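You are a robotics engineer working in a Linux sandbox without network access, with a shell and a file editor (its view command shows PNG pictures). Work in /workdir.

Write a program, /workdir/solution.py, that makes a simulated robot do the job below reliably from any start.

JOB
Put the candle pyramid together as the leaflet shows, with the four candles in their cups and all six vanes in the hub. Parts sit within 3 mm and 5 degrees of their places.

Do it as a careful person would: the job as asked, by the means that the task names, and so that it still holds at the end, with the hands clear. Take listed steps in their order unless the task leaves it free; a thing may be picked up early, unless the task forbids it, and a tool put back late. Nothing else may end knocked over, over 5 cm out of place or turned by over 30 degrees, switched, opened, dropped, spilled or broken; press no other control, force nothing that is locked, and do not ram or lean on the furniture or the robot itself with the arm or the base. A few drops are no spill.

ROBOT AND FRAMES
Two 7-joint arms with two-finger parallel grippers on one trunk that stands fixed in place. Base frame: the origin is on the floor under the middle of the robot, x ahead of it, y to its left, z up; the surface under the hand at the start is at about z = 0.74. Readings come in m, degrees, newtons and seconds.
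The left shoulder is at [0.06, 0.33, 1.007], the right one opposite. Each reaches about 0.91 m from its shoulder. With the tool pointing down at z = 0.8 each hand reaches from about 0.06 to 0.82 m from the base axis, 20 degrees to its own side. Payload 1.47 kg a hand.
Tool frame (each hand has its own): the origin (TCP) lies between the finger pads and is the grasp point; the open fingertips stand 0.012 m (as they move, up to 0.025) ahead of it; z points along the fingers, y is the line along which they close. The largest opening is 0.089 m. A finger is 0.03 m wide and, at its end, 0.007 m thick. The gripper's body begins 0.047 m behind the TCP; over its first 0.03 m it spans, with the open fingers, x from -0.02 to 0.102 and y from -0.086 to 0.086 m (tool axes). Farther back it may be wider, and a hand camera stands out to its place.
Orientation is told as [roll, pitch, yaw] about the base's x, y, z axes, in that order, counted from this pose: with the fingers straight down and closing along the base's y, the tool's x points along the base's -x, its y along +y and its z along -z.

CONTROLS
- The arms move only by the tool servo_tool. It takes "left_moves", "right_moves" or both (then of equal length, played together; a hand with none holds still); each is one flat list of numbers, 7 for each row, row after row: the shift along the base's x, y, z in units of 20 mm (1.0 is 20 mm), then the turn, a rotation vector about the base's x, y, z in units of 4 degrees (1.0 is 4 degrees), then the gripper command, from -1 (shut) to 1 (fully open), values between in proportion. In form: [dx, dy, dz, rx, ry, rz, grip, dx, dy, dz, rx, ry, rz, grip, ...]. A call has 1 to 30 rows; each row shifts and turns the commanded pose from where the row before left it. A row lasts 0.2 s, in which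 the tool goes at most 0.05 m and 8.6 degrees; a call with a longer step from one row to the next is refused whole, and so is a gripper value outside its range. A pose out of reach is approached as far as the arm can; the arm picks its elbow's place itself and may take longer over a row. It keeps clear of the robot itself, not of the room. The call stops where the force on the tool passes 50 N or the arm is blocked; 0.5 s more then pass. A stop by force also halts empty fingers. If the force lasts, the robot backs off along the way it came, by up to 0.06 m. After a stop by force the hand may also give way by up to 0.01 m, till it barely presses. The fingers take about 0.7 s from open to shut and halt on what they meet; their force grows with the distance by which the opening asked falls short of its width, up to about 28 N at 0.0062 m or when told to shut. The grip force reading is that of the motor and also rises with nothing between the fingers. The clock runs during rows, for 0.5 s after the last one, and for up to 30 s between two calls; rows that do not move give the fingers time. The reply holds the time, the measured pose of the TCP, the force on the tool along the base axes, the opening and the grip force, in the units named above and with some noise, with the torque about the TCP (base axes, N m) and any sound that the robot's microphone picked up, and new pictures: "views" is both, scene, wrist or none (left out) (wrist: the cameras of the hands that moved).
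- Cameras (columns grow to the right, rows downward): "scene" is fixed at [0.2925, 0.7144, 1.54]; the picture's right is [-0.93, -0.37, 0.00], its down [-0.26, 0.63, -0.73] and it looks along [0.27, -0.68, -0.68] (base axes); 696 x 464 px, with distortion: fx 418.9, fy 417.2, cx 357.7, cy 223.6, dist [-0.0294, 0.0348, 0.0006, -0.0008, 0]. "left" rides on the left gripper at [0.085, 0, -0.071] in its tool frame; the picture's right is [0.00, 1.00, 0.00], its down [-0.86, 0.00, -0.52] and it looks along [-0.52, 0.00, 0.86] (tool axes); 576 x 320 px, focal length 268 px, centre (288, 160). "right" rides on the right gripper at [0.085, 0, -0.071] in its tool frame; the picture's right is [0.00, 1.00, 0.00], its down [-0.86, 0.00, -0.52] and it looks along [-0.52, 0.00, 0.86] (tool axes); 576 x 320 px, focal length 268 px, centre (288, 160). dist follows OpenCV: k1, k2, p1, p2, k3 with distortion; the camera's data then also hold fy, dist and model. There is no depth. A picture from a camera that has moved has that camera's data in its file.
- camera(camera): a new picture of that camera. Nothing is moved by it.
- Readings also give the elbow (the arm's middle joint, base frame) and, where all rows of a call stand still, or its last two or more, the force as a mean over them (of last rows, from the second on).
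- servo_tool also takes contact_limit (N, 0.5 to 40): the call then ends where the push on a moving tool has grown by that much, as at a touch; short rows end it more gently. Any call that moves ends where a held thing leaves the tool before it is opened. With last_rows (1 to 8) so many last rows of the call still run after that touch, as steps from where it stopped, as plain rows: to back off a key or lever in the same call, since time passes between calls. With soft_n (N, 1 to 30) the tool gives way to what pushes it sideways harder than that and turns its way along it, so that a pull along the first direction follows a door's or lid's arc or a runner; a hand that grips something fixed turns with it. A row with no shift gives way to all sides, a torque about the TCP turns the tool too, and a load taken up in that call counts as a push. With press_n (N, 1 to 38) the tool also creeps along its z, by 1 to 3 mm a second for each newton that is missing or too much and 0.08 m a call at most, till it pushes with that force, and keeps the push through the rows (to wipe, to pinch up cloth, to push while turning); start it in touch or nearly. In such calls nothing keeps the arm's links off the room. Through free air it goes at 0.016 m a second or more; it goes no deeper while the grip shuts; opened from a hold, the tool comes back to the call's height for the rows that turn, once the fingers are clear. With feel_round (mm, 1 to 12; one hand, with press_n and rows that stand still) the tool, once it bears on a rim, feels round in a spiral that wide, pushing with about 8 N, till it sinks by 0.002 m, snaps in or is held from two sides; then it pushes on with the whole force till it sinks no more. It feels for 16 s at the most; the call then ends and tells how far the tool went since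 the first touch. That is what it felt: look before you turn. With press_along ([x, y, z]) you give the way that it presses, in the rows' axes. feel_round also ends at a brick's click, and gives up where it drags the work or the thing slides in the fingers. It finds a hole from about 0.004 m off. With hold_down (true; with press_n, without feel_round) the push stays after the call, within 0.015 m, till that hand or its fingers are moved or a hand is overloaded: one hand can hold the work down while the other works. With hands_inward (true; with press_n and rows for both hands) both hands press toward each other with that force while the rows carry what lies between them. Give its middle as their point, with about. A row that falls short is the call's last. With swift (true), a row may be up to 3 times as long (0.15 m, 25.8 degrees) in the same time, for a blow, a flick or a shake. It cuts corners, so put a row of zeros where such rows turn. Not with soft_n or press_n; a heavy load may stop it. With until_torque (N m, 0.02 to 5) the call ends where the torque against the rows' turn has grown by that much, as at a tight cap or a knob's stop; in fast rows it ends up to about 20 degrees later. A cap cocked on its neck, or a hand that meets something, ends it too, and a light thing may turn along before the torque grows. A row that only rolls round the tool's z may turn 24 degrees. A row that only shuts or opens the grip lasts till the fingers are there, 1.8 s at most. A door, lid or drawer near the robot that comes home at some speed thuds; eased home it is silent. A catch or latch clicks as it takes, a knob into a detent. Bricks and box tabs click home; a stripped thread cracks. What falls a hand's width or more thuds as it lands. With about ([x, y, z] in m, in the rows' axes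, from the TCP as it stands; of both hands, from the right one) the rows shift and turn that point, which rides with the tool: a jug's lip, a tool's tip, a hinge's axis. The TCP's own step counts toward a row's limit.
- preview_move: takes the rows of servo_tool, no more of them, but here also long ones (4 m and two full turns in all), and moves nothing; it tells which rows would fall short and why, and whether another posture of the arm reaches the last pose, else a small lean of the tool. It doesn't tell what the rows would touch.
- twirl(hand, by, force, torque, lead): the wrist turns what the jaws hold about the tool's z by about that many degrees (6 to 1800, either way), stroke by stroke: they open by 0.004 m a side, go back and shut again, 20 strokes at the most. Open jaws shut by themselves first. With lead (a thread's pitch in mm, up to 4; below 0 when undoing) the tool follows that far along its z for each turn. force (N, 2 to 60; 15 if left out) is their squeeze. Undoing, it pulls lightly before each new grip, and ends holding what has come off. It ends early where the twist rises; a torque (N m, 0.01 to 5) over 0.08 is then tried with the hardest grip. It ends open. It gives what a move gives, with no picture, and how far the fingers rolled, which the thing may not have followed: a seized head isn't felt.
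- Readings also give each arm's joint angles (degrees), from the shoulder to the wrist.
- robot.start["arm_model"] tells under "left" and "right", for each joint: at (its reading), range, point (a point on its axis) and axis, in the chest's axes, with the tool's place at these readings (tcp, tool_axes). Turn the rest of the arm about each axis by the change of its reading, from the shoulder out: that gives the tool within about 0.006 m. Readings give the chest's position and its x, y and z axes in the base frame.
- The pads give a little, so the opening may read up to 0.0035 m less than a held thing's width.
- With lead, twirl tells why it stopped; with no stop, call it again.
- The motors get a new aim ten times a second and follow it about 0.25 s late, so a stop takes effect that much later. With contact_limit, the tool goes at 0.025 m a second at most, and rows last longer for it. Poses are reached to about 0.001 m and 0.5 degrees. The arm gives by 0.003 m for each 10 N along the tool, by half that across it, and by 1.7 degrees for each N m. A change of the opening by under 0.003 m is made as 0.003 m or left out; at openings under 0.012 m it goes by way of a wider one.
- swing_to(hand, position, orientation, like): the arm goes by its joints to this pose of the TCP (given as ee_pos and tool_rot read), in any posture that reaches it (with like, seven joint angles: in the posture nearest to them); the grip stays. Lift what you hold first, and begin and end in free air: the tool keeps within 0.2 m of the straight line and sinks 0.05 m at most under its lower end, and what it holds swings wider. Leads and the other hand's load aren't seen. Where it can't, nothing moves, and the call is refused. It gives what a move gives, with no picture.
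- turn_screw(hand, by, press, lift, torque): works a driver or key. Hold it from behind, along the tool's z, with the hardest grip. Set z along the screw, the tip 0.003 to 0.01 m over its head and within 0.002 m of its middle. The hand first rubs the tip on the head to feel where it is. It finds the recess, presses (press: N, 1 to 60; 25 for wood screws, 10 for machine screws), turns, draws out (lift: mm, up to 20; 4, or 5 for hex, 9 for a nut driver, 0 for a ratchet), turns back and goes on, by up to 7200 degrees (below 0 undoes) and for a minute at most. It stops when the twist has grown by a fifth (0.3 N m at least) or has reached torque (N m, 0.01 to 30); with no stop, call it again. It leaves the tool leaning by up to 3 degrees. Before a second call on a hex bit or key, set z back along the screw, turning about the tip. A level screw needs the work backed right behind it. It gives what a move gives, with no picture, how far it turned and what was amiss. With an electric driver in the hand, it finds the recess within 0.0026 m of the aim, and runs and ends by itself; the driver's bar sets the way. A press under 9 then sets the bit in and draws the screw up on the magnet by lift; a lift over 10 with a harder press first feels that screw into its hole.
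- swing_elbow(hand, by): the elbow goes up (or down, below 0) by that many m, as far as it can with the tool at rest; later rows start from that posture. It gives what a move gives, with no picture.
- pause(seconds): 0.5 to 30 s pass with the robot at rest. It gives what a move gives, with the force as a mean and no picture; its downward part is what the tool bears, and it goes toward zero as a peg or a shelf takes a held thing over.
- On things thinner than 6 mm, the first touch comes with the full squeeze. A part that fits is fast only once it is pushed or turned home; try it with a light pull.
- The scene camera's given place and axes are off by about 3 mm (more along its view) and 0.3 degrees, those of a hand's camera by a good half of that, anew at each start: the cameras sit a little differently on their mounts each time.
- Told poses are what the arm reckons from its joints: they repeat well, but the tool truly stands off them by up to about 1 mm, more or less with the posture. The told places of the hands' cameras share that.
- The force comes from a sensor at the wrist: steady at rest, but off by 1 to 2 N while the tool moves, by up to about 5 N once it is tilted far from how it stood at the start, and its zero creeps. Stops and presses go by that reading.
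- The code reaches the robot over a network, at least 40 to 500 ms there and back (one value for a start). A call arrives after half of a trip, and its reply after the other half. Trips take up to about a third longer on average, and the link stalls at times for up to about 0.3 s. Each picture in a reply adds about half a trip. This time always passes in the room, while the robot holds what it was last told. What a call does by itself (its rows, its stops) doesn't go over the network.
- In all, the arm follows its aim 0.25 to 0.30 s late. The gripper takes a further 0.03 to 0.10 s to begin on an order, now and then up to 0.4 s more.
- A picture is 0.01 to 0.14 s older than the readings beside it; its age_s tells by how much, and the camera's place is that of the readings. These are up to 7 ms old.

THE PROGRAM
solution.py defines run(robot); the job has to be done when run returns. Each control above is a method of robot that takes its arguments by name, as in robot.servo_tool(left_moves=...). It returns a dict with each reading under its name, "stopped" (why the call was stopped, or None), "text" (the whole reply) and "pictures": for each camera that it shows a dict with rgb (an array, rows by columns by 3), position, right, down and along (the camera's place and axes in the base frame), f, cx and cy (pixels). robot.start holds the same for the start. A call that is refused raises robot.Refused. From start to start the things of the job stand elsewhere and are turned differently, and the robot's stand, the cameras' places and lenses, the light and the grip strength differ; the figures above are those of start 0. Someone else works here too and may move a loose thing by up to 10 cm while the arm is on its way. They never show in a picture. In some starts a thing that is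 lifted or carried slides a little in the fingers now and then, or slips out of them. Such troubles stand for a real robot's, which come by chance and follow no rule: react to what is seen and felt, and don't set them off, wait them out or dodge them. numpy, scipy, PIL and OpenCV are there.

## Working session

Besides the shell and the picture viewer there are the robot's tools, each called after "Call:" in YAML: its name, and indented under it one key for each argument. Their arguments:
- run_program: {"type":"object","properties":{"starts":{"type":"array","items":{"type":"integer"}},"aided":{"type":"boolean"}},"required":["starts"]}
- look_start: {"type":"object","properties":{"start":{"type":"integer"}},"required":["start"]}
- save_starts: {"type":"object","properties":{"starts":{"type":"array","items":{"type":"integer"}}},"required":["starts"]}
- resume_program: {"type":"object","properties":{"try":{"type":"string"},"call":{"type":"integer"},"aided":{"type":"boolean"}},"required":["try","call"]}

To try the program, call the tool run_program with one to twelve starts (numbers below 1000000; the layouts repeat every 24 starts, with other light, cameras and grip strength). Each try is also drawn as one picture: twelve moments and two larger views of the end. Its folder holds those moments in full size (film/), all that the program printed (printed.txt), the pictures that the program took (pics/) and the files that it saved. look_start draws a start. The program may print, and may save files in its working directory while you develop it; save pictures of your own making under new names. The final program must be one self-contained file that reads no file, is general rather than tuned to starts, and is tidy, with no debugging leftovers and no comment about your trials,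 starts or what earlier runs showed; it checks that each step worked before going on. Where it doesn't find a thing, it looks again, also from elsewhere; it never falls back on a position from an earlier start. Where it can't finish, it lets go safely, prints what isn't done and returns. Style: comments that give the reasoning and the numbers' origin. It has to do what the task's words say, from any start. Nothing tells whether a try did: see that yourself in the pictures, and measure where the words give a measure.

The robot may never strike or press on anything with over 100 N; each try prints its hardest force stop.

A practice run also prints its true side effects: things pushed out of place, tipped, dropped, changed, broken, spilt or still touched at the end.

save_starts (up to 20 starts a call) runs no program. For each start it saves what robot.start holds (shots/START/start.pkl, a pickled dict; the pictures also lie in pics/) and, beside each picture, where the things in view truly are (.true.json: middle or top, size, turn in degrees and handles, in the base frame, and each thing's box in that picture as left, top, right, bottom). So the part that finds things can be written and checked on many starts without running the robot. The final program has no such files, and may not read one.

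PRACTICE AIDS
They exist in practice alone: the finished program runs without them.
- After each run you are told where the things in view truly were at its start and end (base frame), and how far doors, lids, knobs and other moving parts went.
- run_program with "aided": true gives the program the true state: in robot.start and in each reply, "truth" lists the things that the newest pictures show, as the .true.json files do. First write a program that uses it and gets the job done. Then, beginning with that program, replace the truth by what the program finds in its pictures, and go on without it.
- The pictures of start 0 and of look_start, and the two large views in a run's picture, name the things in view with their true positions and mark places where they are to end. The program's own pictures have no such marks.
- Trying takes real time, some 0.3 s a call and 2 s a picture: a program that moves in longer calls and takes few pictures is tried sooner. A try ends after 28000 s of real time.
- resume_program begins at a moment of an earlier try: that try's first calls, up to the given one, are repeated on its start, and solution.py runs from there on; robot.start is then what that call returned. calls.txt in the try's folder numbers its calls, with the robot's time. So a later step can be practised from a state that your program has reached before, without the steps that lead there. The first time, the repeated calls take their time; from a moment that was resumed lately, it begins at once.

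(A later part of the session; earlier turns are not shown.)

```bash
cd /workdir && cat src/b_parts.py
```

```text
# ---------------------------------------------------------------------------
# The kit. All measures (mm) were taken from close-up pictures of the parts.
# Each part's frame has z up along its axis and its origin at its foot.
# ---------------------------------------------------------------------------

SOCKETS = [(-78, 0), (78, 0)]
CUPS = [(-51.1, -65.35), (-51.1, 65.35), (51.1, -65.35), (51.1, 65.35)]
BASE_TOP, SOCKET_TOP, CUP_TOP, BEARING_TOP = 24, 41.3, 38, 47
SHAFT_LENGTH, DISC_TOP, COLLAR_TOP = 217, 30, 52
PILLAR_LENGTH, PILLAR_TENON = 159, 16
HUB_TOP, SLOT_RADIUS = 21.7, 31.2
VANE_TENON = 15
BLADE = shift(z=12) @ turn("x", 28.3)  # the blade's plane in the vane's frame
TURNTABLE_SEAT, CANDLE_SEAT, HUB_BORE = 25, 25, 20
HOLDER_TOP, LEAFLET_DEPTH = 20, 192


def base_shape():
    shape = Shape("dark").turned([(105, 0), (105, 17), (101, BASE_TOP)], edges=False)
    shape.ring(101, BASE_TOP).ring(105, 17)
    for at in SOCKETS:
        shape.turned([(12.75, BASE_TOP), (12.75, SOCKET_TOP)], at)
        shape.ring(12.75, SOCKET_TOP, at).ring(5.2, SOCKET_TOP, at).ring(12.75, BASE_TOP, at)
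    shape.paint("light").turned([(7.8, BASE_TOP), (7.8, BEARING_TOP)]).ring(7.8, BEARING_TOP).ring(4.5, BEARING_TOP)
    for at in CUPS:
        shape.turned([(9.3, BASE_TOP), (9.3, CUP_TOP)], at)
        shape.ring(9.3, CUP_TOP, at).ring(8.2, CUP_TOP, at).ring(15.65, 24.8, at)
    return shape


def turntable_shape():
    shape = Shape("white").turned([(52, 24), (52, DISC_TOP)]).ring(52, 24).ring(52, DISC_TOP)
    shape.paint(None).turned([(1.5, 0), (3, 2), (3, 24)])
    shape.turned([(9, DISC_TOP), (9, COLLAR_TOP)]).ring(9, DISC_TOP).ring(9, COLLAR_TOP)
    shape.turned([(3, COLLAR_TOP), (3, SHAFT_LENGTH - 2), (1.5, SHAFT_LENGTH)])
    return shape.ring(1.5, SHAFT_LENGTH)


def tree_shape():
    shape = Shape("fir", 1.5).ring(3.7, 75)
    for profile in ([(24, 0), (24, 9.5), (16.5, 19.8)], [(20, 19.8), (20, 29), (13.5, 38.7)],
                    [(16, 38.7), (16, 47), (11, 56.6)], [(12, 56.6), (12, 65.5), (6.3, 75)]):
        shape.turned(profile).ring(*profile[0])
    return shape


def pillar_shape():
    shape = Shape("light", 1.5).turned([(7, 41), (7.8, 62), (7.8, 97), (7, 118)])
    for end in (lambda z: z, lambda z: PILLAR_LENGTH - z):
        for profile in ([(2.8, 0), (4.9, 4), (4.9, PILLAR_TENON)], [(9, PILLAR_TENON), (9, 31), (7, 34)],
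                        [(7, 34), (9, 37.5), (7, 41)]):
            shape.turned(sorted(((r, end(z)) for r, z in profile), key=lambda point: point[1]))
        shape.ring(2.8, end(0)).ring(9, end(PILLAR_TENON)).ring(4.9, end(PILLAR_TENON)).ring(9, end(37.5))
    return shape


def bar_shape():
    shape = Shape("dark").box((-94, 94), (-11.8, 11.8), (0, 14))
    for z in (0, 14):
        shape.ring(3.3, z).ring(5.3, z, SOCKETS[0]).ring(5.3, z, SOCKETS[1])
    return shape


def candle_shape():
    shape = Shape("red", 1.2).turned([(5, 0), (7, 2), (7, 63), (2, 70)]).ring(7, 2)
    return shape.paint(None).turned([(0.6, 70), (0.6, 75)], edges=False)


def hub_shape():
    shape = Shape("red", 1.5).turned([(46, 0), (46, HUB_TOP)]).ring(46, 0).ring(46, HUB_TOP)
    shape.paint("light").turned([(8, HUB_TOP), (9.8, 33), (9.8, 42), (5.2, 50)]).ring(8, HUB_TOP).ring(5.2, 50)
    slot = [(SLOT_RADIUS + x, y, HUB_TOP) for x, y in ((-6.1, -4.1), (6.1, -4.1), (6.1, 4.1), (-6.1, 4.1))]
    for angle in range(0, 360, 60):
        shape.line(carry(turn("z", angle), slot), closed=True)
    return shape


def vane_shape():
    """The origin is where the tenon leaves the block; x runs out along the blade."""
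    half = [(20.2, 9.2), (94.2, 23.3), (100, 19.7), (104, 4.3)]
    outline = half + [(x, -y) for x, y in reversed(half)]
    faces = [carry(BLADE, [(x, y, z) for x, y in outline]) for z in (-1, 1)]
    shape = Shape("light", 1.5).solid(np.vstack(faces)).line(faces[0], closed=True).line(faces[1], closed=True)
    shape.box((-7.9, 8.9), (-6, 6), (0, 18)).box((8.9, 30.3), (-2.6, 2.6), (10, 16))
    shape.box((-6, 6), (-4, 4), (2 - VANE_TENON, 0))
    return shape.paint(None).box((-4.5, 4.5), (-2.5, 2.5), (-VANE_TENON, 2 - VANE_TENON), edges=False)


def holder_shape(length, width, height=HOLDER_TOP):
    """One of the wooden blocks that the parts come in."""
    return Shape("light", 3).box((-length / 2, length / 2), (-width / 2, width / 2), (0, height))


def leaflet_shape():
    """An A3 sheet that leans back on its stand; the origin is the middle of its lower edge."""
    face = carry(turn("y", 29), [(0, -212, 0), (0, 212, 0), (0, 212, 308), (0, -212, 308)])
    return Shape().solid(np.vstack([face, face[:2] + (LEAFLET_DEPTH, 0, 0)]))


SHAPES = {"base": base_shape(), "turntable": turntable_shape(), "tree": tree_shape(),
          "pillar": pillar_shape(), "bar": bar_shape(), "candle": candle_shape(), "hub": hub_shape(),
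          "vane": vane_shape(), "leaflet": leaflet_shape(),
          "rack": holder_shape(48, 320).box((24, 40), (-160, 160), (0, 10)),
          "rest": holder_shape(110, 110, 28), "pillar block": holder_shape(100, 70),
          "candle block": holder_shape(86, 86)}


@dataclass(eq=False)
class Part:
    kind: str
    pose: np.ndarray
    seat: "Seat" = None  # where in the pyramid it has been put

    @property
    def shape(self):
        return SHAPES[self.kind]

    @property
    def middle(self):
        return carry(self.pose, self.shape.middle)


@dataclass(eq=False)
class Seat:
    """A place for a part: its pose there in the carrier's frame, and how far it slides in."""
    kind: str
    carrier: Part
    local: np.ndarray
    depth: float

    @property
    def pose(self):
        return self.carrier.pose @ self.local


# ---------------------------------------------------------------------------
# The gripper, as measured in pictures from the other hand (tool axes, mm).
# ---------------------------------------------------------------------------

FULL_OPENING = 0.0888
CAMERA = frame((0.085, 0, -0.071), np.array([[0, -0.857, -0.515], [1, 0, 0], [0, -0.515, 0.857]]))


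def fingertip(opening):
    """How far the tips stand ahead of the TCP: the fingers swing on links 60 mm long."""
    return 0.025 - 0.06 + np.sqrt(0.06 ** 2 - ((opening - 0.014) / 2) ** 2)


@functools.lru_cache(maxsize=None)
def finger_shadow(opening):
    """What the fingers and their links hide from the hand's own camera."""
    shape, half, tip = Shape(), opening / MM / 2 + 0.3, fingertip(opening) / MM
    for side in (-1, 1):
        shape.box((-16, 16.5), (side * half, side * (half + 8)), (tip - 47, tip + 1), False)
        shape.box((-9, 9), (side * half, side * (half + 14.5)), (tip - 47, tip - 10), False)
        shape.box((-18, 19), (side * (half + 3), side * (half + 45)), (tip - 90, tip - 33), False)
    return shape


def finger_outline(opening):
    """The edges of the wide-open fingers that stand against the background."""
    shape, half, tip = Shape(pitch=1.0), opening / MM / 2, fingertip(opening) / MM
    for side in (-1, 1):
        shape.line([(15, side * (half + 7.57), tip - z) for z in (3, 13)])
        shape.line([(14, side * (half + y), tip - 0.4) for y in (3, 6.5)])
        shape.line([(x, side * (half + 0.42), tip - 0.7) for x in (-11, 11)])
        shape.line([(-15.4, side * (half + 0.42), tip - z) for z in (4, 26)])
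    return shape


@functools.lru_cache(maxsize=None)
def hand_spheres(opening):
    """Spheres that fill the hand: rows of x, y, z, radius and the room to be kept round them."""
    half, tip = opening / MM / 2, fingertip(opening) / MM
    rows = []

    def add(xs, ys, zs, radius, room):
        rows.extend((x, y, z, radius, room) for x, y, z in itertools.product(xs, ys, zs))

    def both(y):
        return -y, y

    add((-11.5, -4, 4, 11.5), both(half + 3.5), [tip - z for z in (3.5, 11, 20, 31, 42)], 3.5, 1)
    add((-4, 4), both(half + 9), (tip - 17, tip - 27), 4.5, 1)
    add((-7, 7), both(half + 12), [tip - 42], 10, 3)
    add([0], both(half + 27), [tip - 58], 11, 4)
    add([0], both(half + 38), [tip - 73], 11, 4)
    add((-11, 11), (-38, -13, 13, 38), [-59], 12, 4)
    add([0], (-24, 0, 24), (-76, -100), 27, 4)
    add([0], (-15, 15), [-128], 35, 5)
    add([0], [0], (-160, -195, -230), 40, 8)
    add([-45], (-8, 8), (-93, -111), 15, 6)  # the box on its back
    add([88], [0], [-82], 24, 6)  # the camera and its strut
    add([62], [0], [-105], 10, 6)
    add([45], [0], [-118], 10, 6)
    return np.array(rows) * MM
```

```bash
cd /workdir && cat src/c_vision.py src/d_search.py
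```

```text
# ---------------------------------------------------------------------------
# Pictures, and fitting a shape's edges to them.
# ---------------------------------------------------------------------------

class View:
    """A hand camera's picture, with where the camera and its own fingers stood."""

    def __init__(self, picture, mount, tool, opening):
        axes = np.column_stack([picture["right"], picture["down"], picture["along"]])
        self.told = frame(picture["position"], Rotation.from_matrix(axes).as_matrix())
        self.pose = self.told @ mount
        self.tool, self.opening = tool, opening
        self.focal = picture["f"]
        self.centre = np.array([picture["cx"], picture["cy"]]) - 0.5  # as an array index
        self.rgb = np.asarray(picture["rgb"], np.float32)
        self.size = np.array(self.rgb.shape[1::-1])

    @property
    def eye(self):
        return self.pose[:3, 3]

    def project(self, points):
        local = (points - self.eye) @ self.pose[:3, :3]
        return self.centre + self.focal * local[..., :2] / np.maximum(local[..., 2:], 1e-3)

    def covers(self, pixels, border=2):
        return np.all((pixels >= border) & (pixels <= self.size - 1 - border), axis=-1)

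    def onto(self, pixels, height):
        """Where the sight lines of these pixels meet the level plane at this height."""
        flat = (np.asarray(pixels, float) - self.centre) / self.focal
        sight = np.concatenate([flat, np.ones_like(flat[..., :1])], axis=-1) @ self.pose[:3, :3].T
        return self.eye + sight * (height - self.eye[2]) / np.minimum(sight[..., 2:], -1e-3)

    def sees(self, points, blockers, fingers=True):
        """Which points lie in the picture with no (shape, pose) and no finger in front of them."""
        seen = self.covers(self.project(points))
        own = [(finger_shadow(round(self.opening, 3)), self.tool)] if fingers else []
        for shape, pose in own + list(blockers):
            back = inverse(pose)
            seen[seen] = ~shape.hides(carry(back, points[seen]), carry(back, self.eye))
        return seen

    def edges_of(self, shape, pose, blockers, fingers=True):
        """The shape's visible edge points and directions, in its own frame."""
        points, tangents = shape.contour(carry(inverse(pose), self.eye))
        seen = self.sees(carry(pose, points), [(shape, pose), *blockers], fingers)
        return points[seen], tangents[seen]

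    def steps_across(self, pixels, normals, reach):
        """Colour steps along each normal: their offsets in pixels and how likely each is an edge."""
        offsets = np.arange(-reach - 2, reach + 2.1, 0.5)
        along = normals[:, ::-1] * (1, -1)
        profile = 0
        for aside in (-1, 0, 1):  # averaging along the edge calms the grain
            at = ((pixels + aside * along)[:, None] + offsets[:, None] * normals[:, None]).astype(np.float32)
            profile = profile + cv2.remap(self.rgb, at[..., 0], at[..., 1], cv2.INTER_CUBIC,
                                          borderMode=cv2.BORDER_REPLICATE) / 3
        slope = np.linalg.norm(ndimage.gaussian_filter1d(profile, 1.2, axis=1, order=1, mode="nearest"), axis=2) * 2
        before, here, after = slope[:, :-2], slope[:, 1:-1], slope[:, 2:]
        peak = (here > before) & (here >= after)
        places = offsets[1:-1] + 0.25 * (before - after) / np.minimum(before - 2 * here + after, -1e-9) * peak
        # Grain stays under about 6 grey levels a pixel. Sharpening puts weaker
        # echoes up to 2.5 pixels beside a true edge.
        strongest = ndimage.maximum_filter1d(slope, 11, axis=1)[:, 1:-1]
        return places, peak * here ** 2 / (here ** 2 + 6.0 ** 2) * here / (strongest + 1e-9)


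@dataclass
class Sighting:
    """A shape in a picture; `place` gives its pose for a vector of unknowns."""
    view: View
    shape: Shape
    place: Callable
    blockers: Sequence = ()
    fingers: bool = True  # whether the camera's own fingers can hide it


@dataclass
class Fit:
    unknowns: np.ndarray
    support: float  # share of the visible model edges that the pictures show
    count: int  # number of visible model edge points
    doubt: np.ndarray  # covariance of the unknowns
    pose: np.ndarray = None


def fit_edges(sightings, sigma, reach=5, start=None):
    """Find the unknowns, each about 0 +- sigma, that lay the shapes' edges on the pictures' edges.

    `reach` is how many pixels away an edge is looked for. Each model point is
    drawn to the nearby colour steps, within a width that shrinks.
    """
    size = len(sigma)
    fit = Fit(np.zeros(size) if start is None else start, 0.0, 0, np.diag(sigma ** 2))
    for first, last in [(reach / 2, 2.0)] * (reach > 8) + [(min(reach, 8) / 2, 1.0), (1.2, 0.6), (0.7, 0.45)]:
        rows, places, weights = [], [], []
        for item in sightings:
            view, pose = item.view, item.place(fit.unknowns)
            points, tangents = view.edges_of(item.shape, pose, item.blockers, item.fingers)
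            if len(points):
                pixels = view.project(carry(pose, points))
                normals = unit(view.project(carry(pose, points + tangents * 1e-4)) - pixels)[:, ::-1] * (1, -1)
                moved = [view.project(carry(item.place(fit.unknowns + step), points)) for step in np.diag(sigma) * 1e-3]
                rows.append(np.einsum("knd,nd->nk", np.array(moved) - pixels, normals) * 1e3)
                offsets, strengths = view.steps_across(pixels, normals, np.ceil(2 * first))
                places.append(offsets)
                weights.append(strengths)
        if not rows:
            break
        rows, places, weights, step = np.vstack(rows), np.vstack(places), np.vstack(weights), np.zeros(size)
        for width in np.geomspace(max(first, last), last, 10):
            pull = weights * np.exp(-0.5 * ((places - (rows @ step)[:, None]) / width) ** 2)
            total = pull.sum(axis=1)
            target = (pull * places).sum(axis=1) / (total + 1e-9)
            # Neighbouring points share their errors, so each counts as a one-pixel measure.
            weighted = rows.T * total / (total + 0.15) / max(width, 1.0) ** 2
            doubt = np.linalg.inv(weighted @ rows + np.eye(size))
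            step = doubt @ (weighted @ target - fit.unknowns / sigma)
        close = np.abs(places - (rows @ step)[:, None]) < 0.8
        fit = Fit(fit.unknowns + step * sigma, float(np.mean((weights * close).max(axis=1))), len(rows),
                  doubt * np.outer(sigma, sigma))
    return fit


def fit_pose(shape, prior, views, sigma, about=None, blockers=(), reach=5, start=None):
    """Fit one shape, which is within `sigma` of `prior` as a motion of the frame `about`."""
    about = prior if about is None else about
    within = inverse(about) @ prior

    def place(step):
        return about @ nudge(step) @ within

    fit = fit_edges([Sighting(view, shape, place, blockers) for view in views], sigma, reach, start)
    fit.pose = place(fit.unknowns)
    return fit


def fit_mount(views, base=None):
    """Where one hand's camera truly sits: from its own fingers and, for the
    turn, from the base lying level on the table. Corrects the views."""
    def seen_as(view, pose, unknowns):
        return view.pose @ inverse(view.pose @ nudge(unknowns[:6])) @ pose

    outline = finger_outline(views[0].opening)
    sightings = [Sighting(view, outline, lambda u, view=view: seen_as(view, view.tool @ nudge(u[6:12]), u), fingers=False)
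                 for view in views]
    # The mount is off by up to 5 mm and half a degree; the fingers repeat to 0.3 mm.
    sigma = np.r_[spread(2.5, 0.3), spread(0.3, 0.1)]
    if base:
        sightings += [Sighting(view, base.shape, lambda u, view=view: seen_as(view, base.pose @ nudge(u[12:]), u))
                      for view in views]
        sigma = np.r_[sigma, spread((3, 3, 0.1), (0.02, 0.02, 2))]
    fit = fit_edges(sightings, sigma, reach=8 if base else 18)
    for view in views:
        view.pose = view.pose @ nudge(fit.unknowns[:6])
    return inverse(views[0].told) @ views[0].pose, fit


# ---------------------------------------------------------------------------
# Finding things. Every picture votes on which colour each small cell of space
# has; a part's colours are slid through those votes, and its edges then fitted.
# ---------------------------------------------------------------------------

COLOURS = ["unseen", "other", "mat", "fir", "red", "white", "dark", "light"]  # brass counts as light wood


def lying(roll, pitch, height):
    return shift(z=height * MM) @ turn("y", pitch) @ turn("x", roll)


# How a loose thing may lie: as it is laid out, and as it would after a fall (on
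# the faces of its convex hull that have its centre of mass above them).
FLAT = lying(0, 0, 0)
RESTS = {"base": [FLAT], "rack": [FLAT], "rest": [FLAT], "pillar block": [FLAT], "candle block": [FLAT],
         "turntable": [lying(0, 0, 6), FLAT, lying(0, 26.5, 0.6), lying(0, 105, 58)],
         "tree": [FLAT, lying(0, 102, 25.5)],
         "pillar": [FLAT, lying(0, 90, 9)],
         "candle": [lying(0, 0, 6), lying(0, 90, 7)],
         "bar": [FLAT, lying(90, 0, 11.8)],
         "hub": [FLAT],
         "vane": [lying(-80, -6, 6.7), lying(90, -8, 7.1), lying(-32, 13, 14.7), lying(152, 4, 19.3),
                  lying(0, 3.4, 16)]}
# Pillars and vanes have the colour of their holders, so their seats are checked one by one.
SEATS = {"pillar block": ("pillar", [shift(x * MM, 0, 6 * MM) for x in (-25, 25)]),
         "rack": ("vane", [shift(-6 * MM, y * MM) @ lying(0, 3.4, HOLDER_TOP) for y in range(-130, 131, 52)])}
ROUND = ("turntable", "tree", "pillar", "candle")  # these look the same when turned about their axis


def silhouette(view, shape, pose, border):
    """The pixels that a shape covers, and a border round them."""
    mask = np.zeros(view.rgb.shape[:2], np.uint8)
    for solid in shape.solids:
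        corners = carry(pose, solid.corners)
        corners = corners[(corners - view.eye) @ view.pose[:3, 2] > 0.01]
        if len(corners) > 2:
            cv2.fillConvexPoly(mask, cv2.convexHull(view.project(corners).round().astype(np.int32)), 1)
    return cv2.dilate(mask, cv2.getStructuringElement(cv2.MORPH_ELLIPSE, (2 * border + 1,) * 2)) > 0


def colour_labels(view):
    """Each pixel's index in COLOURS. Taken as log ratios to the mat's green, the colours
    hardly change with light and camera; the limits lie midway between the measured ones."""
    logs = np.log(cv2.GaussianBlur(view.rgb, (0, 0), 0.7) + 6)
    tones = np.stack([logs[..., 0] - logs[..., 1], logs[..., 2] - logs[..., 1], logs[..., 1]])
    greenish = (tones[0] < -0.12) & (tones[0] > -0.5) & (tones[1] < 0.12) & (tones[2] > 3.8)
    mat = np.median(tones[:, greenish], axis=1) if greenish.mean() > 0.02 else np.array([-0.21, -0.16, 4.76])
    red, blue, bright = tones - mat[:, None, None]
    tests = {"unseen": silhouette(view, finger_shadow(round(view.opening, 3)), view.tool, 4),
             "fir": red < -0.2, "mat": (red < 0.12) & (bright > -1), "red": (red > 0.75) & (blue > -0.5),
             "dark": (red > 0.3) & (blue - 0.25 * bright > -0.13), "other": bright < -1,
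             "white": (red < 0.31) & (blue > -0.03), "light": red > 0.15}
    return np.select(list(tests.values()), [COLOURS.index(name) for name in tests], 1).astype(np.uint8)


class Votes:
    """What the pictures say about the cells over a stretch of the table."""

    def __init__(self, views, low, high, pitch):
        self.views, self.pitch, self.origin = views, pitch, np.array([*low, TABLE])
        ranges = [np.arange(a, b, pitch, dtype=np.float32) for a, b in zip(self.origin, (*high, TABLE + 0.155))]
        self.cells = np.stack(np.meshgrid(*ranges, indexing="ij"), axis=-1)
        self.pixels = [view.project(self.cells.reshape(len(self.cells), -1, 3)).round().clip(-1, 999).astype(np.int16)
                       for view in views]
        self.labels = [colour_labels(view) for view in views]
        self.claimed = [np.zeros(labels.shape, bool) for labels in self.labels]
        self.seen = self.gather([labels > 0 for labels in self.labels])

    def gather(self, images):
        total = sum(cv2.remap(image.astype(np.float32), pixels, None, cv2.INTER_NEAREST)
                    for image, pixels in zip(images, self.pixels))
        return total.reshape(self.cells.shape[:3])

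    def share(self, colour):
        """1 where all pictures agree on the colour. Another colour may be something in front,
        but bare mat behind a cell shows that it is empty. The right colour says little where
        a known thing already accounts for it."""
        worth = np.array([{colour: 1.0, "unseen": 0.0}.get(name, -1.5 if name == "mat" else -0.5) for name in COLOURS])
        votes = self.gather([np.where(claimed, np.minimum(worth[labels], 0.35), worth[labels])
                             for labels, claimed in zip(self.labels, self.claimed)])
        return np.clip(votes / np.maximum(self.seen, 1.5), 0, 1)

    def claim(self, part):
        own = [COLOURS.index(solid.colour) for solid in part.shape.solids if solid.colour]
        for view, labels, claimed in zip(self.views, self.labels, self.claimed):
            border = int(view.focal * 0.003 / np.linalg.norm(part.middle - view.eye)) + 1
            covered = silhouette(view, part.shape, part.pose, border)
            claimed |= covered & (np.isin(labels, own) if own else labels != COLOURS.index("light"))

    def fill(self, part):
        """How much of a part has its colour in the pictures."""
        points, colours, weights = pattern(part.kind, 0)
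        wanted = np.array([COLOURS.index(colour) for colour in colours[weights > 0]])
        right = seen = 0
        for view, labels in zip(self.views, self.labels):
            pixels = view.project(carry(part.pose, points[weights > 0])).round().astype(int)
            found = np.where(view.covers(pixels), labels[tuple(pixels.clip(0, view.size - 1).T[::-1])], 0)
            right, seen = right + np.sum(found == wanted), seen + np.count_nonzero(found)
        return right / max(seen, 1)

    def nearest_views(self, point):
        views = sorted(self.views, key=lambda view: np.linalg.norm(view.eye - point))
        return [view for view in views if view.sees(point[None], [])[0]][:4]

    def largest(self, mask):
        """The x and y of the cells in the largest patch of a map."""
        patches, _ = ndimage.label(mask)
        return self.cells[:, :, 0, :2][patches == np.argmax(np.bincount(patches.ravel(), minlength=2)[1:]) + 1]

    def mat_corners(self):
        on_mat = self.largest(self.share("mat")[:, :, 0] > 0.6)
        return on_mat.min(axis=0), on_mat.max(axis=0)

    def leaflet(self):
        """It is the largest white patch on the mat, once its printed pictures are closed over."""
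        white = ndimage.binary_closing(self.share("white")[:, :, 0] > 0.38, iterations=3)
        patch = self.largest(ndimage.binary_opening(white, np.ones((9, 9))))
        if len(patch) * self.pitch ** 2 < 0.04:
            return None
        middle, _, angle = cv2.minAreaRect(patch / MM)
        facing = turn("z", (angle + 45) % 90 - 45)
        return Part("leaflet", shift(*np.array(middle) * MM, TABLE) @ facing @ shift(x=-LEAFLET_DEPTH / 2 * MM))

    def seated(self, holder, known):
        """The parts that stand in a holder's seats."""
        kind, seats = SEATS[holder.kind]
        away = holder.pose @ turn("z", 0 if holder.pose[0, 0] > 0 else 180)  # the blades point away from the robot
        found = []
        for pose in (away @ seat for seat in seats):
            fit = fit_pose(SHAPES[kind], pose, self.nearest_views(pose[:3, 3]), spread((1.5, 1.5, 0.5), 1.5), reach=3,
                           blockers=[(part.shape, part.pose) for part in known])
            dbg("      seat", kind, "%.2f %.2f" % (fit.support, self.fill(Part(kind, fit.pose))), fmt(inverse(pose) @ fit.pose))  #D
            if fit.support > 0.4 and self.fill(Part(kind, fit.pose)) > 0.9:
                found.append(Part(kind, fit.pose))
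        return found

    def claim_beyond(self, low, high):
        """The tables next to the mat have their own colours and clutter."""
        for view, claimed in zip(self.views, self.claimed):
            ground = view.onto(np.indices(claimed.shape)[::-1].transpose(1, 2, 0), TABLE)[..., :2]
            claimed |= np.any((ground < low + 0.005) | (ground > high - 0.005), axis=-1)


@functools.lru_cache(maxsize=None)
def pattern(kind, rest_index):
    """Points that have a colour (weight above 0) or, just beside the thing, don't have it."""
    shape, rest, random = SHAPES[kind], RESTS[kind][rest_index], np.random.default_rng(0)
    points, colours, body = [], [], []
    for solid in shape.solids:
        inside = random.uniform(solid.low, solid.high, (30000, 3))
        inside = inside[solid.distance(inside) < 0]
        inside = inside[carry(rest, inside)[:, 2] < 0.15]
        if solid.colour:
            chosen = list(inside[:24 if points else 72])  # the first solid is the main one
            points, colours = points + chosen, colours + [solid.colour] * len(chosen)
            body.append(carry(rest, inside[:4000]))
    body = np.vstack(body)
    angles = random.uniform(0, 2 * np.pi, (8, len(body)))
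    beside = (body + 0.008 * np.stack([np.cos(angles), np.sin(angles), 0 * angles], axis=-1)).reshape(-1, 3)
    beside = beside[KDTree(body[:, :2]).query(beside[:, :2])[0] > 0.006]
    beside = carry(inverse(rest), random.permutation(beside)[:96])
    weights = np.r_[np.full(len(points), 1 / len(points)), np.full(len(beside), -1 / len(beside))]
    return np.vstack([points, beside]), np.array(colours + colours[:1] * len(beside)), weights


def freedom(kind):
    """How far a thing may be from a guess, as a motion about its middle in the base's
    axes. Vanes may lean on other things and the turntable tips; the rest lie level."""
    return {"vane": spread(3, 6), "turntable": spread((4, 4, 2), 3)}.get(kind, spread((4, 4, 0.2), (0.05, 0.05, 4)))


class Search:
    """The hunt for one kind of thing in a set of votes."""

    def __init__(self, votes, kind):
        self.votes, self.kind, self.shape = votes, kind, SHAPES[kind]
        self.shares = {colour: votes.share(colour) for colour in {solid.colour for solid in self.shape.solids} - {None}}

    def scores(self, index, poses):
        """The match in colour, up to 1, of each pose."""
        points, colours, weights = pattern(self.kind, index)
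        cells = (np.array([carry(pose, points) for pose in poses]) - self.votes.origin) / self.votes.pitch
        cells[..., 2] = np.maximum(cells[..., 2], 0)
        return sum(ndimage.map_coordinates(self.shares[colour], cells[:, colours == colour].transpose(2, 0, 1), order=1)
                   @ weights[colours == colour] for colour in set(colours))

    def slide(self):
        """Guesses (score, way of lying, pose), the best first: a few places for each heading."""
        found, pitch, size = [], self.votes.pitch, self.votes.seen.shape
        for index, rest in enumerate(RESTS[self.kind]):
            points, colours, weights = pattern(self.kind, index)
            anchor = carry(rest, points[:72].mean(axis=0))
            layer = self.shares[colours[0]][:, :, round(anchor[2] / pitch)]
            spots = np.argwhere(ndimage.maximum_filter(layer, 3) > 0.55)
            spots = spots[::1 + len(spots) // 4000]
            flat = np.ravel_multi_index((*spots.T, 0), size)
            upright_round = self.kind in (*ROUND, "hub") and tilt(rest) < 1
            for angle in range(0, 60 if upright_round else 360, 6) if len(spots) else []:
                pose = turn("z", angle) @ frame(-anchor * (1, 1, 0)) @ rest
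                offsets = np.round(carry(pose, points) / pitch).astype(int) @ (size[1] * size[2], size[2], 1)
                scores = sum(self.shares[colour].take(flat[:, None] + offsets[colours == colour], mode="clip")
                             @ weights[colours == colour] for colour in set(colours))
                for _ in range(3):
                    spot = spots[scores.argmax()]
                    found.append((scores.max(), index, frame(self.votes.cells[(*spot, 0)]) @ pose))
                    scores[np.linalg.norm(spots - spot, axis=1) * pitch < 0.03] = 0
        return sorted(found, key=lambda guess: -guess[0])

    def climb(self, index, pose):
        """Improve a guess by trying small changes to it."""
        random = np.random.default_rng(0)
        for size in np.geomspace(1, 0.15, 12):
            middle = frame(carry(pose, self.shape.middle))
            steps = random.normal(size=(50, 6)) * freedom(self.kind) * size * (np.arange(50) > 0)[:, None]
            poses = [middle @ nudge(step) @ inverse(middle) @ pose for step in steps]
            pose = poses[self.scores(index, poses).argmax()]
        return pose

    def best(self, known, tries=12):
        """The best match that isn't one of the known things, and how good it is (up to 2)."""
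        blockers = [(part.shape, part.pose) for part in known]
        taken = [part.middle for part in known if part.kind == self.kind]
        results, tried = [(None, 0.0)], []
        for score, index, pose in self.slide():
            if len(tried) == tries or score < 0.15 or score + 1.1 < max(quality for _, quality in results):
                break
            middle = carry(pose, self.shape.middle)
            alike = [other for other in tried if other[0] == index and np.linalg.norm(other[1] - middle) < 0.02]
            if any(np.linalg.norm(other - middle) < 0.012 for other in taken) or len(alike) >= self.headings(index) \
                    or any(angle_between(other[2], pose[:3, 0]) < 10 for other in alike):
                continue
            tried.append((index, middle, pose[:3, 0]))
            pose = self.climb(index, pose)
            fit = fit_pose(self.shape, pose, self.votes.nearest_views(middle), freedom(self.kind), frame(middle),
                           blockers, reach=4)
            if fit.count > 30 and all(np.linalg.norm(other - carry(fit.pose, self.shape.middle)) > 0.012 for other in taken):
                results.append((Part(self.kind, fit.pose), self.scores(index, [fit.pose])[0] + fit.support))
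                dbg("      try", self.kind, index, "%.2f %.2f %.2f" % (score, results[-1][1] - fit.support, fit.support), middle.round(3), round(heading(fit.pose)), round(tilt(fit.pose)))  #D
        return max(results, key=lambda result: result[1])

    def headings(self, index):
        """How many headings are worth a try at one place: colours don't show the hub's slots."""
        upright = tilt(RESTS[self.kind][index]) < 1
        return 4 if self.kind == "hub" else 1 if upright and self.kind in ROUND else 2


KIT = {"base": 1, "hub": 1, "turntable": 1, "tree": 1, "bar": 1, "candle": 4, "vane": 6, "pillar": 2}
HOLDERS = {"rack": 1, "pillar block": 1, "candle block": 1, "rest": 1}


def take_stock(votes, known):
    """Add what the votes show to the known things. Light wood comes last: first the
    holders with what stands in them, so that only loose pieces are left over."""
    for part in known:
        votes.claim(part)
    # True things score 1.1 to 1.8, chance likenesses under 1. One block is much
    # like another, so the clear matches among them are settled first.
    for kinds, least in ((list(KIT)[:-2], 1.0), (HOLDERS, 1.25), (HOLDERS, 1.05), (list(KIT)[-2:], 1.0)):
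        for kind in kinds:
            while sum(part.kind == kind for part in known) < KIT.get(kind, 1):
                part, quality = Search(votes, kind).best(known)
                dbg("   found", kind, "%.2f" % quality, part and part.middle.round(3))  #D
                if quality < least:
                    break
                for found in [part] + (votes.seated(part, known + [part]) if kind in SEATS else []):
                    votes.claim(found)
                    known.append(found)
```

```bash
cd /workdir && cat src/e_motion.py dev/collect.py dev/hooks.py
```

```text
# ---------------------------------------------------------------------------
# The arms: what they can reach, what they would touch, and moving them.
# ---------------------------------------------------------------------------

# Link measures, read from robot.start["arm_model"].
UPPER_ARM, FOREARM, FOREARM_BEND = 0.2977, 0.3512, np.radians(12.75)
WRIST_OFFSET, WRIST_TO_TCP = 0.076, 0.2468
# Near its end stop (175) the last joint makes the arm throw its elbow about.
ROLL_LIMIT = 155
TOOL_DOWN = turn("x", 180)  # fingers down, camera towards +x
READING_ZERO = np.diag([-1.0, 1.0, -1.0])  # the tool's axes where its angles read zero


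class Trouble(Exception):
    """A step didn't work out; the caller tries it another way or gives up."""


@dataclass
class Posture:
    strain: np.ndarray  # 0 for an easy posture, over 1 where it can't be reached
    roll: np.ndarray  # angle of the last joint
    elbow: np.ndarray
    wrist: np.ndarray


class Arm:
    def __init__(self, name, start):
        self.name = name
        self.side = 1 if name == "left" else -1
        chest = frame(start["chest position"], np.array(start["chest axes"]).T)
        self.shoulder = carry(chest, start["arm_model"][name]["point"][0])
        self.mount = np.eye(4)  # from the camera's told pose to its true one
        self.grip_command = 1.0
        self.held = None  # the part in the fingers ...
        self.hold = None  # ... and its pose in the tool's frame
        self.read(start)
        # It waits beside the mat, where the other arm never needs to go.
        self.rest = frame(self.shoulder + (0.25, 0.2 * self.side, 0.09)) @ turn("z", 40 * self.side) @ TOOL_DOWN

    def read(self, reply):
        angles = reply[f"{self.name}_tool_rot"]
        self.tool = frame(reply[f"{self.name}_ee_pos"],
                          Rotation.from_euler("xyz", angles, degrees=True).as_matrix() @ READING_ZERO)
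        self.opening = reply[f"{self.name}_gripper_width"]
        self.force = np.array(reply[f"{self.name}_wrist_force"])
        self.joints = reply[f"{self.name}_joint angles"]
        self.elbow = np.array(reply[f"{self.name}_elbow"])
        if self.held:
            self.held.pose = self.tool @ self.hold

    def posture(self, tools):
        """The elbow-up posture for each of an array of tool poses."""
        def across(v, axis):
            return unit(v - np.sum(v * axis, axis=-1, keepdims=True) * axis)

        tool_x, tool_z = tools[:, :3, 0], tools[:, :3, 2]
        flange = tools[:, :3, 3] - WRIST_TO_TCP * tool_z
        offset = across(flange - self.shoulder, tool_z)
        # The wrist's sideways offset lies in the plane of forearm and tool, so iterate.
        for _ in range(12):
            wrist = flange - WRIST_OFFSET * offset
            span = np.linalg.norm(wrist - self.shoulder, axis=1, keepdims=True)
            line = (wrist - self.shoulder) / span
            along = np.clip((UPPER_ARM ** 2 - FOREARM ** 2 + span ** 2) / (2 * span), -UPPER_ARM, UPPER_ARM)
            above = across(UP, line)
            elbow = self.shoulder + along * line + np.sqrt(UPPER_ARM ** 2 - along ** 2) * above
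            link = unit(wrist - elbow)
            axis = np.cos(FOREARM_BEND) * link + np.sin(FOREARM_BEND) * np.cross(np.cross(above, line), link)
            previous, offset = offset, unit(offset + across(axis, tool_z))
        roll = np.degrees(np.arctan2(np.sum(np.cross(offset, tool_x) * tool_z, axis=1),
                                     np.sum(offset * tool_x, axis=1)))
        bend = angle_between(axis, tool_z)
        out = np.hypot(*(wrist - self.shoulder)[:, :2].T)
        strain = np.max([(span[:, 0] - 0.56) / (UPPER_ARM + FOREARM - 0.006 - 0.56),  # stretched out
                         (0.22 - out) / 0.08,  # folded over the shoulder
                         (np.abs(roll) - 110) / (ROLL_LIMIT - 110),
                         (35 - bend) / 20, (bend - 120) / 30,  # the wrist straight or doubled up
                         (offset[:, 2] * -1 - 0.5) / 0.3,  # the wrist flipped over
                         angle_between(previous, offset) / 1.0,
                         np.zeros(len(tools))], axis=0)
        return Posture(strain, roll, elbow, wrist)

    def spheres(self, tools, opening, posture):
        """Centres of the spheres that fill hand and arm for each pose, their radii and room."""
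        hand = hand_spheres(round(opening, 3))
        centres = np.einsum("nij,kj->nki", tools[:, :3, :3], hand[:, :3]) + tools[:, None, :3, 3]
        flange = tools[:, :3, 3] - WRIST_TO_TCP * tools[:, :3, 2]
        links = [flange] + [posture.wrist + share * (posture.elbow - posture.wrist) for share in np.linspace(0, 1, 6)]
        links += [(posture.elbow + self.shoulder) / 2]
        radii = [0.048, 0.07] + [0.06] * 6
        return (np.concatenate([centres, np.stack(links, axis=1)], axis=1),
                np.r_[hand[:, 3], radii], np.r_[hand[:, 4], [0.015] * len(links)])


@functools.lru_cache(maxsize=None)
def part_spheres(kind):
    """Small spheres over a part's surface, for checking where it is carried."""
    shape = SHAPES[kind]
    points = np.vstack([shape.corners, shape.points, shape.walls[:, :3]])
    return points[np.unique(np.round(points / 0.014), axis=0, return_index=True)[1]]


def glide(start, end, extra_turns=0, step=0.012, degrees=3.0):
    """Poses on the straight way from start to end. The turn is split into one about the
    vertical and a tip, so that what is upright at both ends stays upright."""
    x, y, z, w = Rotation.from_matrix(end[:3, :3] @ start[:3, :3].T).as_quat(canonical=True)
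    about_vertical = np.degrees(2 * np.arctan2(z, w))
    tip = as_step(turn("z", -about_vertical) @ frame(axes=end[:3, :3] @ start[:3, :3].T))[3:]
    about_vertical += 360 * extra_turns
    count = int(max(gap(start, end) / step, np.hypot(about_vertical, np.degrees(np.linalg.norm(tip))) / degrees)) + 1
    shares = np.arange(1, count + 1)[:, None] / count
    poses = np.tile(np.eye(4), (count, 1, 1))
    poses[:, :3, 3] = start[:3, 3] + shares * (end[:3, 3] - start[:3, 3])
    turns = Rotation.from_rotvec(shares * UP * about_vertical, degrees=True) * Rotation.from_rotvec(shares * tip)
    poses[:, :3, :3] = turns.as_matrix() @ start[:3, :3]
    return poses


class Rig:
    """The robot, and the things it knows of."""

    def __init__(self, robot):
        self.robot = robot
        self.arms = [Arm(name, robot.start) for name in ("right", "left")]
        self.parts = []

    def other(self, arm):
        return self.arms[1 - self.arms.index(arm)]

    def all_of(self, kind, placed=None):
        return [part for part in self.parts if part.kind == kind and placed in (None, part.placed)]

    def one(self, kind):
        return self.all_of(kind)[0]

    def blockers(self, *apart_from):
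        return [(part.shape, part.pose) for part in self.parts if part not in apart_from]

    # --- What a pose would cost -------------------------------------------

    def room(self, arm, tools, opening, ignore=(), load=None, other_tool=None, posture=None):
        """The least spare room (m) of hand and arm at each pose; below zero is too close.

        `load` is a carried part with its pose in the tool. The other arm is taken
        where it stands, or at `other_tool` (a pose and an opening).
        """
        centres, radii, keep = arm.spheres(tools, opening, posture or arm.posture(tools))
        # Only the fingers go lower than the wooden holders, which are under 30 mm high.
        floor = TABLE + np.where(radii > 0.011, 0.028, 0.0)
        if load:
            points = carry(load[1], part_spheres(load[0].kind))
            carried = np.einsum("nij,kj->nki", tools[:, :3, :3], points) + tools[:, None, :3, 3]
            centres = np.concatenate([centres, carried], axis=1)
            radii, keep = np.r_[radii, np.full(len(points), 0.004)], np.r_[keep, np.full(len(points), 0.002)]
            floor = np.r_[floor, np.full(len(points), TABLE)]
            ignore = (*ignore, load[0])
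        need = radii + keep
        spare = np.minimum((centres[..., 2] - floor - need).min(axis=1), 0.03)
        flat, within = centres.reshape(-1, 3), np.tile(need + 0.03, len(tools))
        for part in self.parts:
            if part not in ignore:
                distance = part.shape.distance(carry(inverse(part.pose), flat), within)
                spare = np.minimum(spare, (distance.reshape(len(tools), -1) - need).min(axis=1))
        other = self.other(arm)
        other_pose, other_opening = other_tool or (other.tool, other.opening)
        theirs, their_radii, their_keep = other.spheres(other_pose[None], other_opening, other.posture(other_pose[None]))
        apart = cdist(flat, theirs[0]) - (their_radii + their_keep)
        return np.minimum(spare, (apart.min(axis=1).reshape(len(tools), -1) - need).min(axis=1))

    def cost(self, arm, tools, opening, **surroundings):
        """A price for each pose: infinite where it is out of reach or too close to something."""
        posture = arm.posture(tools)
        price = np.full(len(tools), np.inf)
        fit = posture.strain < 1
        if fit.any():
            spare = self.room(arm, tools[fit], opening, **surroundings)
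            price[fit] = np.where(spare > 0, 2 * posture.strain[fit] ** 2 + 2 * np.exp(-np.abs(spare) / 0.005), np.inf)
        return price

    def route(self, arm, start, goal, opening, **surroundings):
        """Poses that lead from start to goal through free air, or None."""
        ends = np.array([start, goal])
        posture = arm.posture(ends)
        # Near its ends a way may be as tight or as stretched as they are themselves.
        strain_allowed = max(1.0, posture.strain.max() + 0.03)
        end_room = np.minimum(self.room(arm, ends, opening, **surroundings), 0.012) - 0.002

        def passable(poses):
            along = arm.posture(poses)
            if along.strain.max() > strain_allowed or np.abs(np.diff(along.roll)).max(initial=0) > 40:
                return False
            from_ends = np.linalg.norm(poses[:, None, :3, 3] - ends[:, :3, 3], axis=2)
            wanted = np.minimum((end_room + 0.15 * np.maximum(from_ends - 0.02, 0)).min(axis=1), 0.02)
            return bool(np.all(self.room(arm, poses, opening, posture=along, **surroundings) >= wanted))

        def exits(pose):
            """Poses that are reached from this one by a short straight move, up or back to the shoulder."""
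            inward = unit((arm.shoulder - pose[:3, 3]) * (1, 1, 0))
            found = [(0.0, pose, [])]
            for back, rise, pull in itertools.product((0, 0.06), (0, 0.05, 0.11, 0.18, 0.26, 0.34), (0, 0.09, 0.2)):
                stops = [pose, pose @ shift(z=-back)]
                stops.append(frame(UP * rise / 2) @ stops[-1])
                stops.append(frame(UP * rise / 2 + inward * pull) @ stops[-1])
                way = np.concatenate([glide(a, b) for a, b in zip(stops, stops[1:])])
                if back + rise + pull and stops[-1][2, 3] < 1.32 and passable(way):
                    found.append((back + rise + pull, stops[-1], [pose, *way]))
            return found

        def crossing(a, b):
            for extra_turns in (0, 1, -1):
                way = glide(a, b, extra_turns)
                if passable(np.concatenate([[a], way])):
                    return list(way)
            return None

        direct = crossing(start, goal)
        if direct:
            return direct
        pairs = sorted(itertools.product(exits(start), exits(goal)),
                       key=lambda pair: pair[0][0] + pair[1][0] + gap(pair[0][1], pair[1][1]))
        for (_, a, out), (_, b, back_in) in pairs[1:40] + pairs[40::5]:
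            way = crossing(a, b)
            if way:
                return out + way + back_in[::-1]
        # Failing that, go by an easy pose in front of the shoulder.
        for x, y, z in ((0.38, 0, 0.15), (0.36, -0.15, 0.22), (0.32, 0.15, 0.2)):
            via = frame(arm.shoulder + (x, y * arm.side, z)) @ TOOL_DOWN
            halves = []
            for pose in (start, goal):
                ways = ((out, crossing(a, via)) for _, a, out in sorted(exits(pose), key=lambda found: found[0]))
                halves.append(next(([pose] + out + way for out, way in ways if way), None))
            if all(halves):
                return halves[0] + halves[1][::-1]
        return None

    # --- Commands -----------------------------------------------------------

    def note(self, reply):
        for arm in self.arms:
            arm.read(reply)
        return reply

    def send(self, arm, poses, **options):
        """Run through these poses, one row each. Returns why the robot stopped, if it did."""
        for first in range(0, len(poses), 30):
            rows, previous = [], arm.tool
            for pose in poses[first:first + 30]:
                turned = Rotation.from_matrix(pose[:3, :3] @ previous[:3, :3].T).as_rotvec(degrees=True)
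                rows += [*(pose[:3, 3] - previous[:3, 3]) / 0.02, *turned / 4, arm.grip_command]
                previous = pose
            reply = self.note(self.robot.servo_tool(**{f"{arm.name}_moves": [float(x) for x in rows]}, **options))
            if reply["stopped"]:
                return reply["stopped"]
        return None

    def follow(self, arm, poses, speed=0.036):
        """Move along closely spaced poses at up to `speed` (m a row), easing in and out."""
        poses = np.array([arm.tool, *poses])
        turns = Rotation.from_matrix(poses[:, :3, :3])
        steps = np.maximum(np.linalg.norm(np.diff(poses[:, :3, 3], axis=0), axis=1) / speed,
                           np.degrees((turns[1:] * turns[:-1].inv()).magnitude()) / 7)
        progress = np.r_[0, np.cumsum(steps + 1e-6)]
        count = int(np.ceil(progress[-1])) + 2
        pace = np.minimum(np.minimum(np.arange(count) + 1, count - np.arange(count) - 0.5) / 2.2, 1)
        marks = np.minimum(np.cumsum(pace) / pace.sum(), 1) * progress[-1]
        rows = [frame([np.interp(mark, progress, poses[:, k, 3]) for k in range(3)], axes)
                for mark, axes in zip(marks, Slerp(progress, turns)(marks).as_matrix())]
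        stopped = self.send(arm, rows + [poses[-1]])
        if stopped or gap(arm.tool, poses[-1]) > 0.006:
            raise Trouble(f"the {arm.name} arm didn't get where it was sent ({stopped or 'it fell short'})")

    def straight(self, arm, goal, speed=0.012):
        self.follow(arm, glide(arm.tool, goal), speed)

    def feel(self, arm, goal, limit=4.0, step=0.001):
        """Creep straight to the goal, but stop at a touch. The stop comes a row late, and
        each millimetre adds about 3 N, hence the short rows. Tells whether it touched."""
        return bool(self.send(arm, glide(arm.tool, goal, step=step, degrees=1), contact_limit=limit))

    def travel(self, arm, goal, **surroundings):
        load = (arm.held, arm.hold) if arm.held else None
        way = self.route(arm, arm.tool, goal, arm.opening, load=load, **surroundings)
        if way is None:
            raise Trouble(f"no free way for the {arm.name} arm")
        self.follow(arm, way, 0.028 if load else 0.04)

    def park(self, arm):
        if gap(arm.tool, arm.rest) > 0.02:
            self.travel(arm, arm.rest)

    def set_opening(self, arm, opening):
        arm.grip_command = float(np.clip(2 * opening / FULL_OPENING - 1, -1, 1))
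        self.send(arm, [arm.tool] * 3)

    def unwind(self):
        """The arms may start with the last joint near its stop: swing each to an easy posture."""
        for arm in self.arms:
            # A swing may sink by 0.05 m, and the leaflet reaches to 0.27 m over the mat.
            self.straight(arm, shift(z=max(0, TABLE + 0.38 - arm.tool[2, 3])) @ arm.tool, 0.03)
        for arm in sorted(self.arms, key=lambda arm: -arm.side * arm.tool[1, 3]):
            goal = shift(z=0.04) @ arm.rest
            angles = Rotation.from_matrix(goal[:3, :3] @ READING_ZERO).as_euler("xyz", degrees=True)
            self.note(self.robot.swing_to(hand=arm.name, position=goal[:3, 3].tolist(), orientation=angles.tolist(),
                                          like=[-40, -35, 0, 125, 0, 90, 0]))

    def snap(self, arm):
        picture = self.robot.camera(camera=arm.name)["pictures"][arm.name]
        return View(picture, arm.mount, arm.tool, arm.opening)
LOOK_DOWN = frame(axes=np.array([[0, -1, 0], [-1, 0, 0], [0, 0, -1.0]]))
def looking(target, distance, azimuth, lean):
    return frame(target) @ turn("z", azimuth) @ turn("y", -lean) @ LOOK_DOWN @ shift(z=-distance) @ inverse(CAMERA)

SURVEY=[(0.36,0.42,0.45,0,-18),(0.56,0.44,0.45,0,-10),(0.76,0.42,0.46,0,3),(0.75,0.14,0.46,-15,3),(0.55,0.08,0.45,-20,-12),(0.37,0.12,0.45,-15,-20)]
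def run(robot):
    rig=Rig(robot);log=[]
    rig.unwind()
    for arm in rig.arms: dbg(arm.name,arm.joints,fmt(arm.tool),arm.elbow)
    for arm in rig.arms:
        for x,y,d,az,lean in SURVEY:
            goal=looking((x,y*arm.side,TABLE),d,az*arm.side,lean)
            t=_time.process_time()
            rig.travel(arm,goal)
            dbg(arm.name,'err',fmt(inverse(goal)@arm.tool),arm.joints,'cpu %.2f'%(_time.process_time()-t))
            r=robot.camera(camera=arm.name)
            log.append(dict(hand=arm.name,pic=r['pictures'][arm.name],tool=arm.tool,opening=arm.opening,truth=r.get('truth')))
        rig.park(arm)
    _pk.dump(dict(views=log,start={k:v for k,v in robot.start.items()}),open('log.pkl','wb'))
    print('t',robot.pause(seconds=0.5)['time'])
import pickle as _pk, time as _time
_LOG=None
def dbg(*a):
    global _LOG
    if _LOG is None: _LOG=open('log.txt','w')
    print(*a,file=_LOG,flush=True)
U6=np.array([1e3,1e3,1e3,57.2958,57.2958,57.2958])
def fmt(pose): return str((as_step(pose)*U6).round(1).tolist())
```

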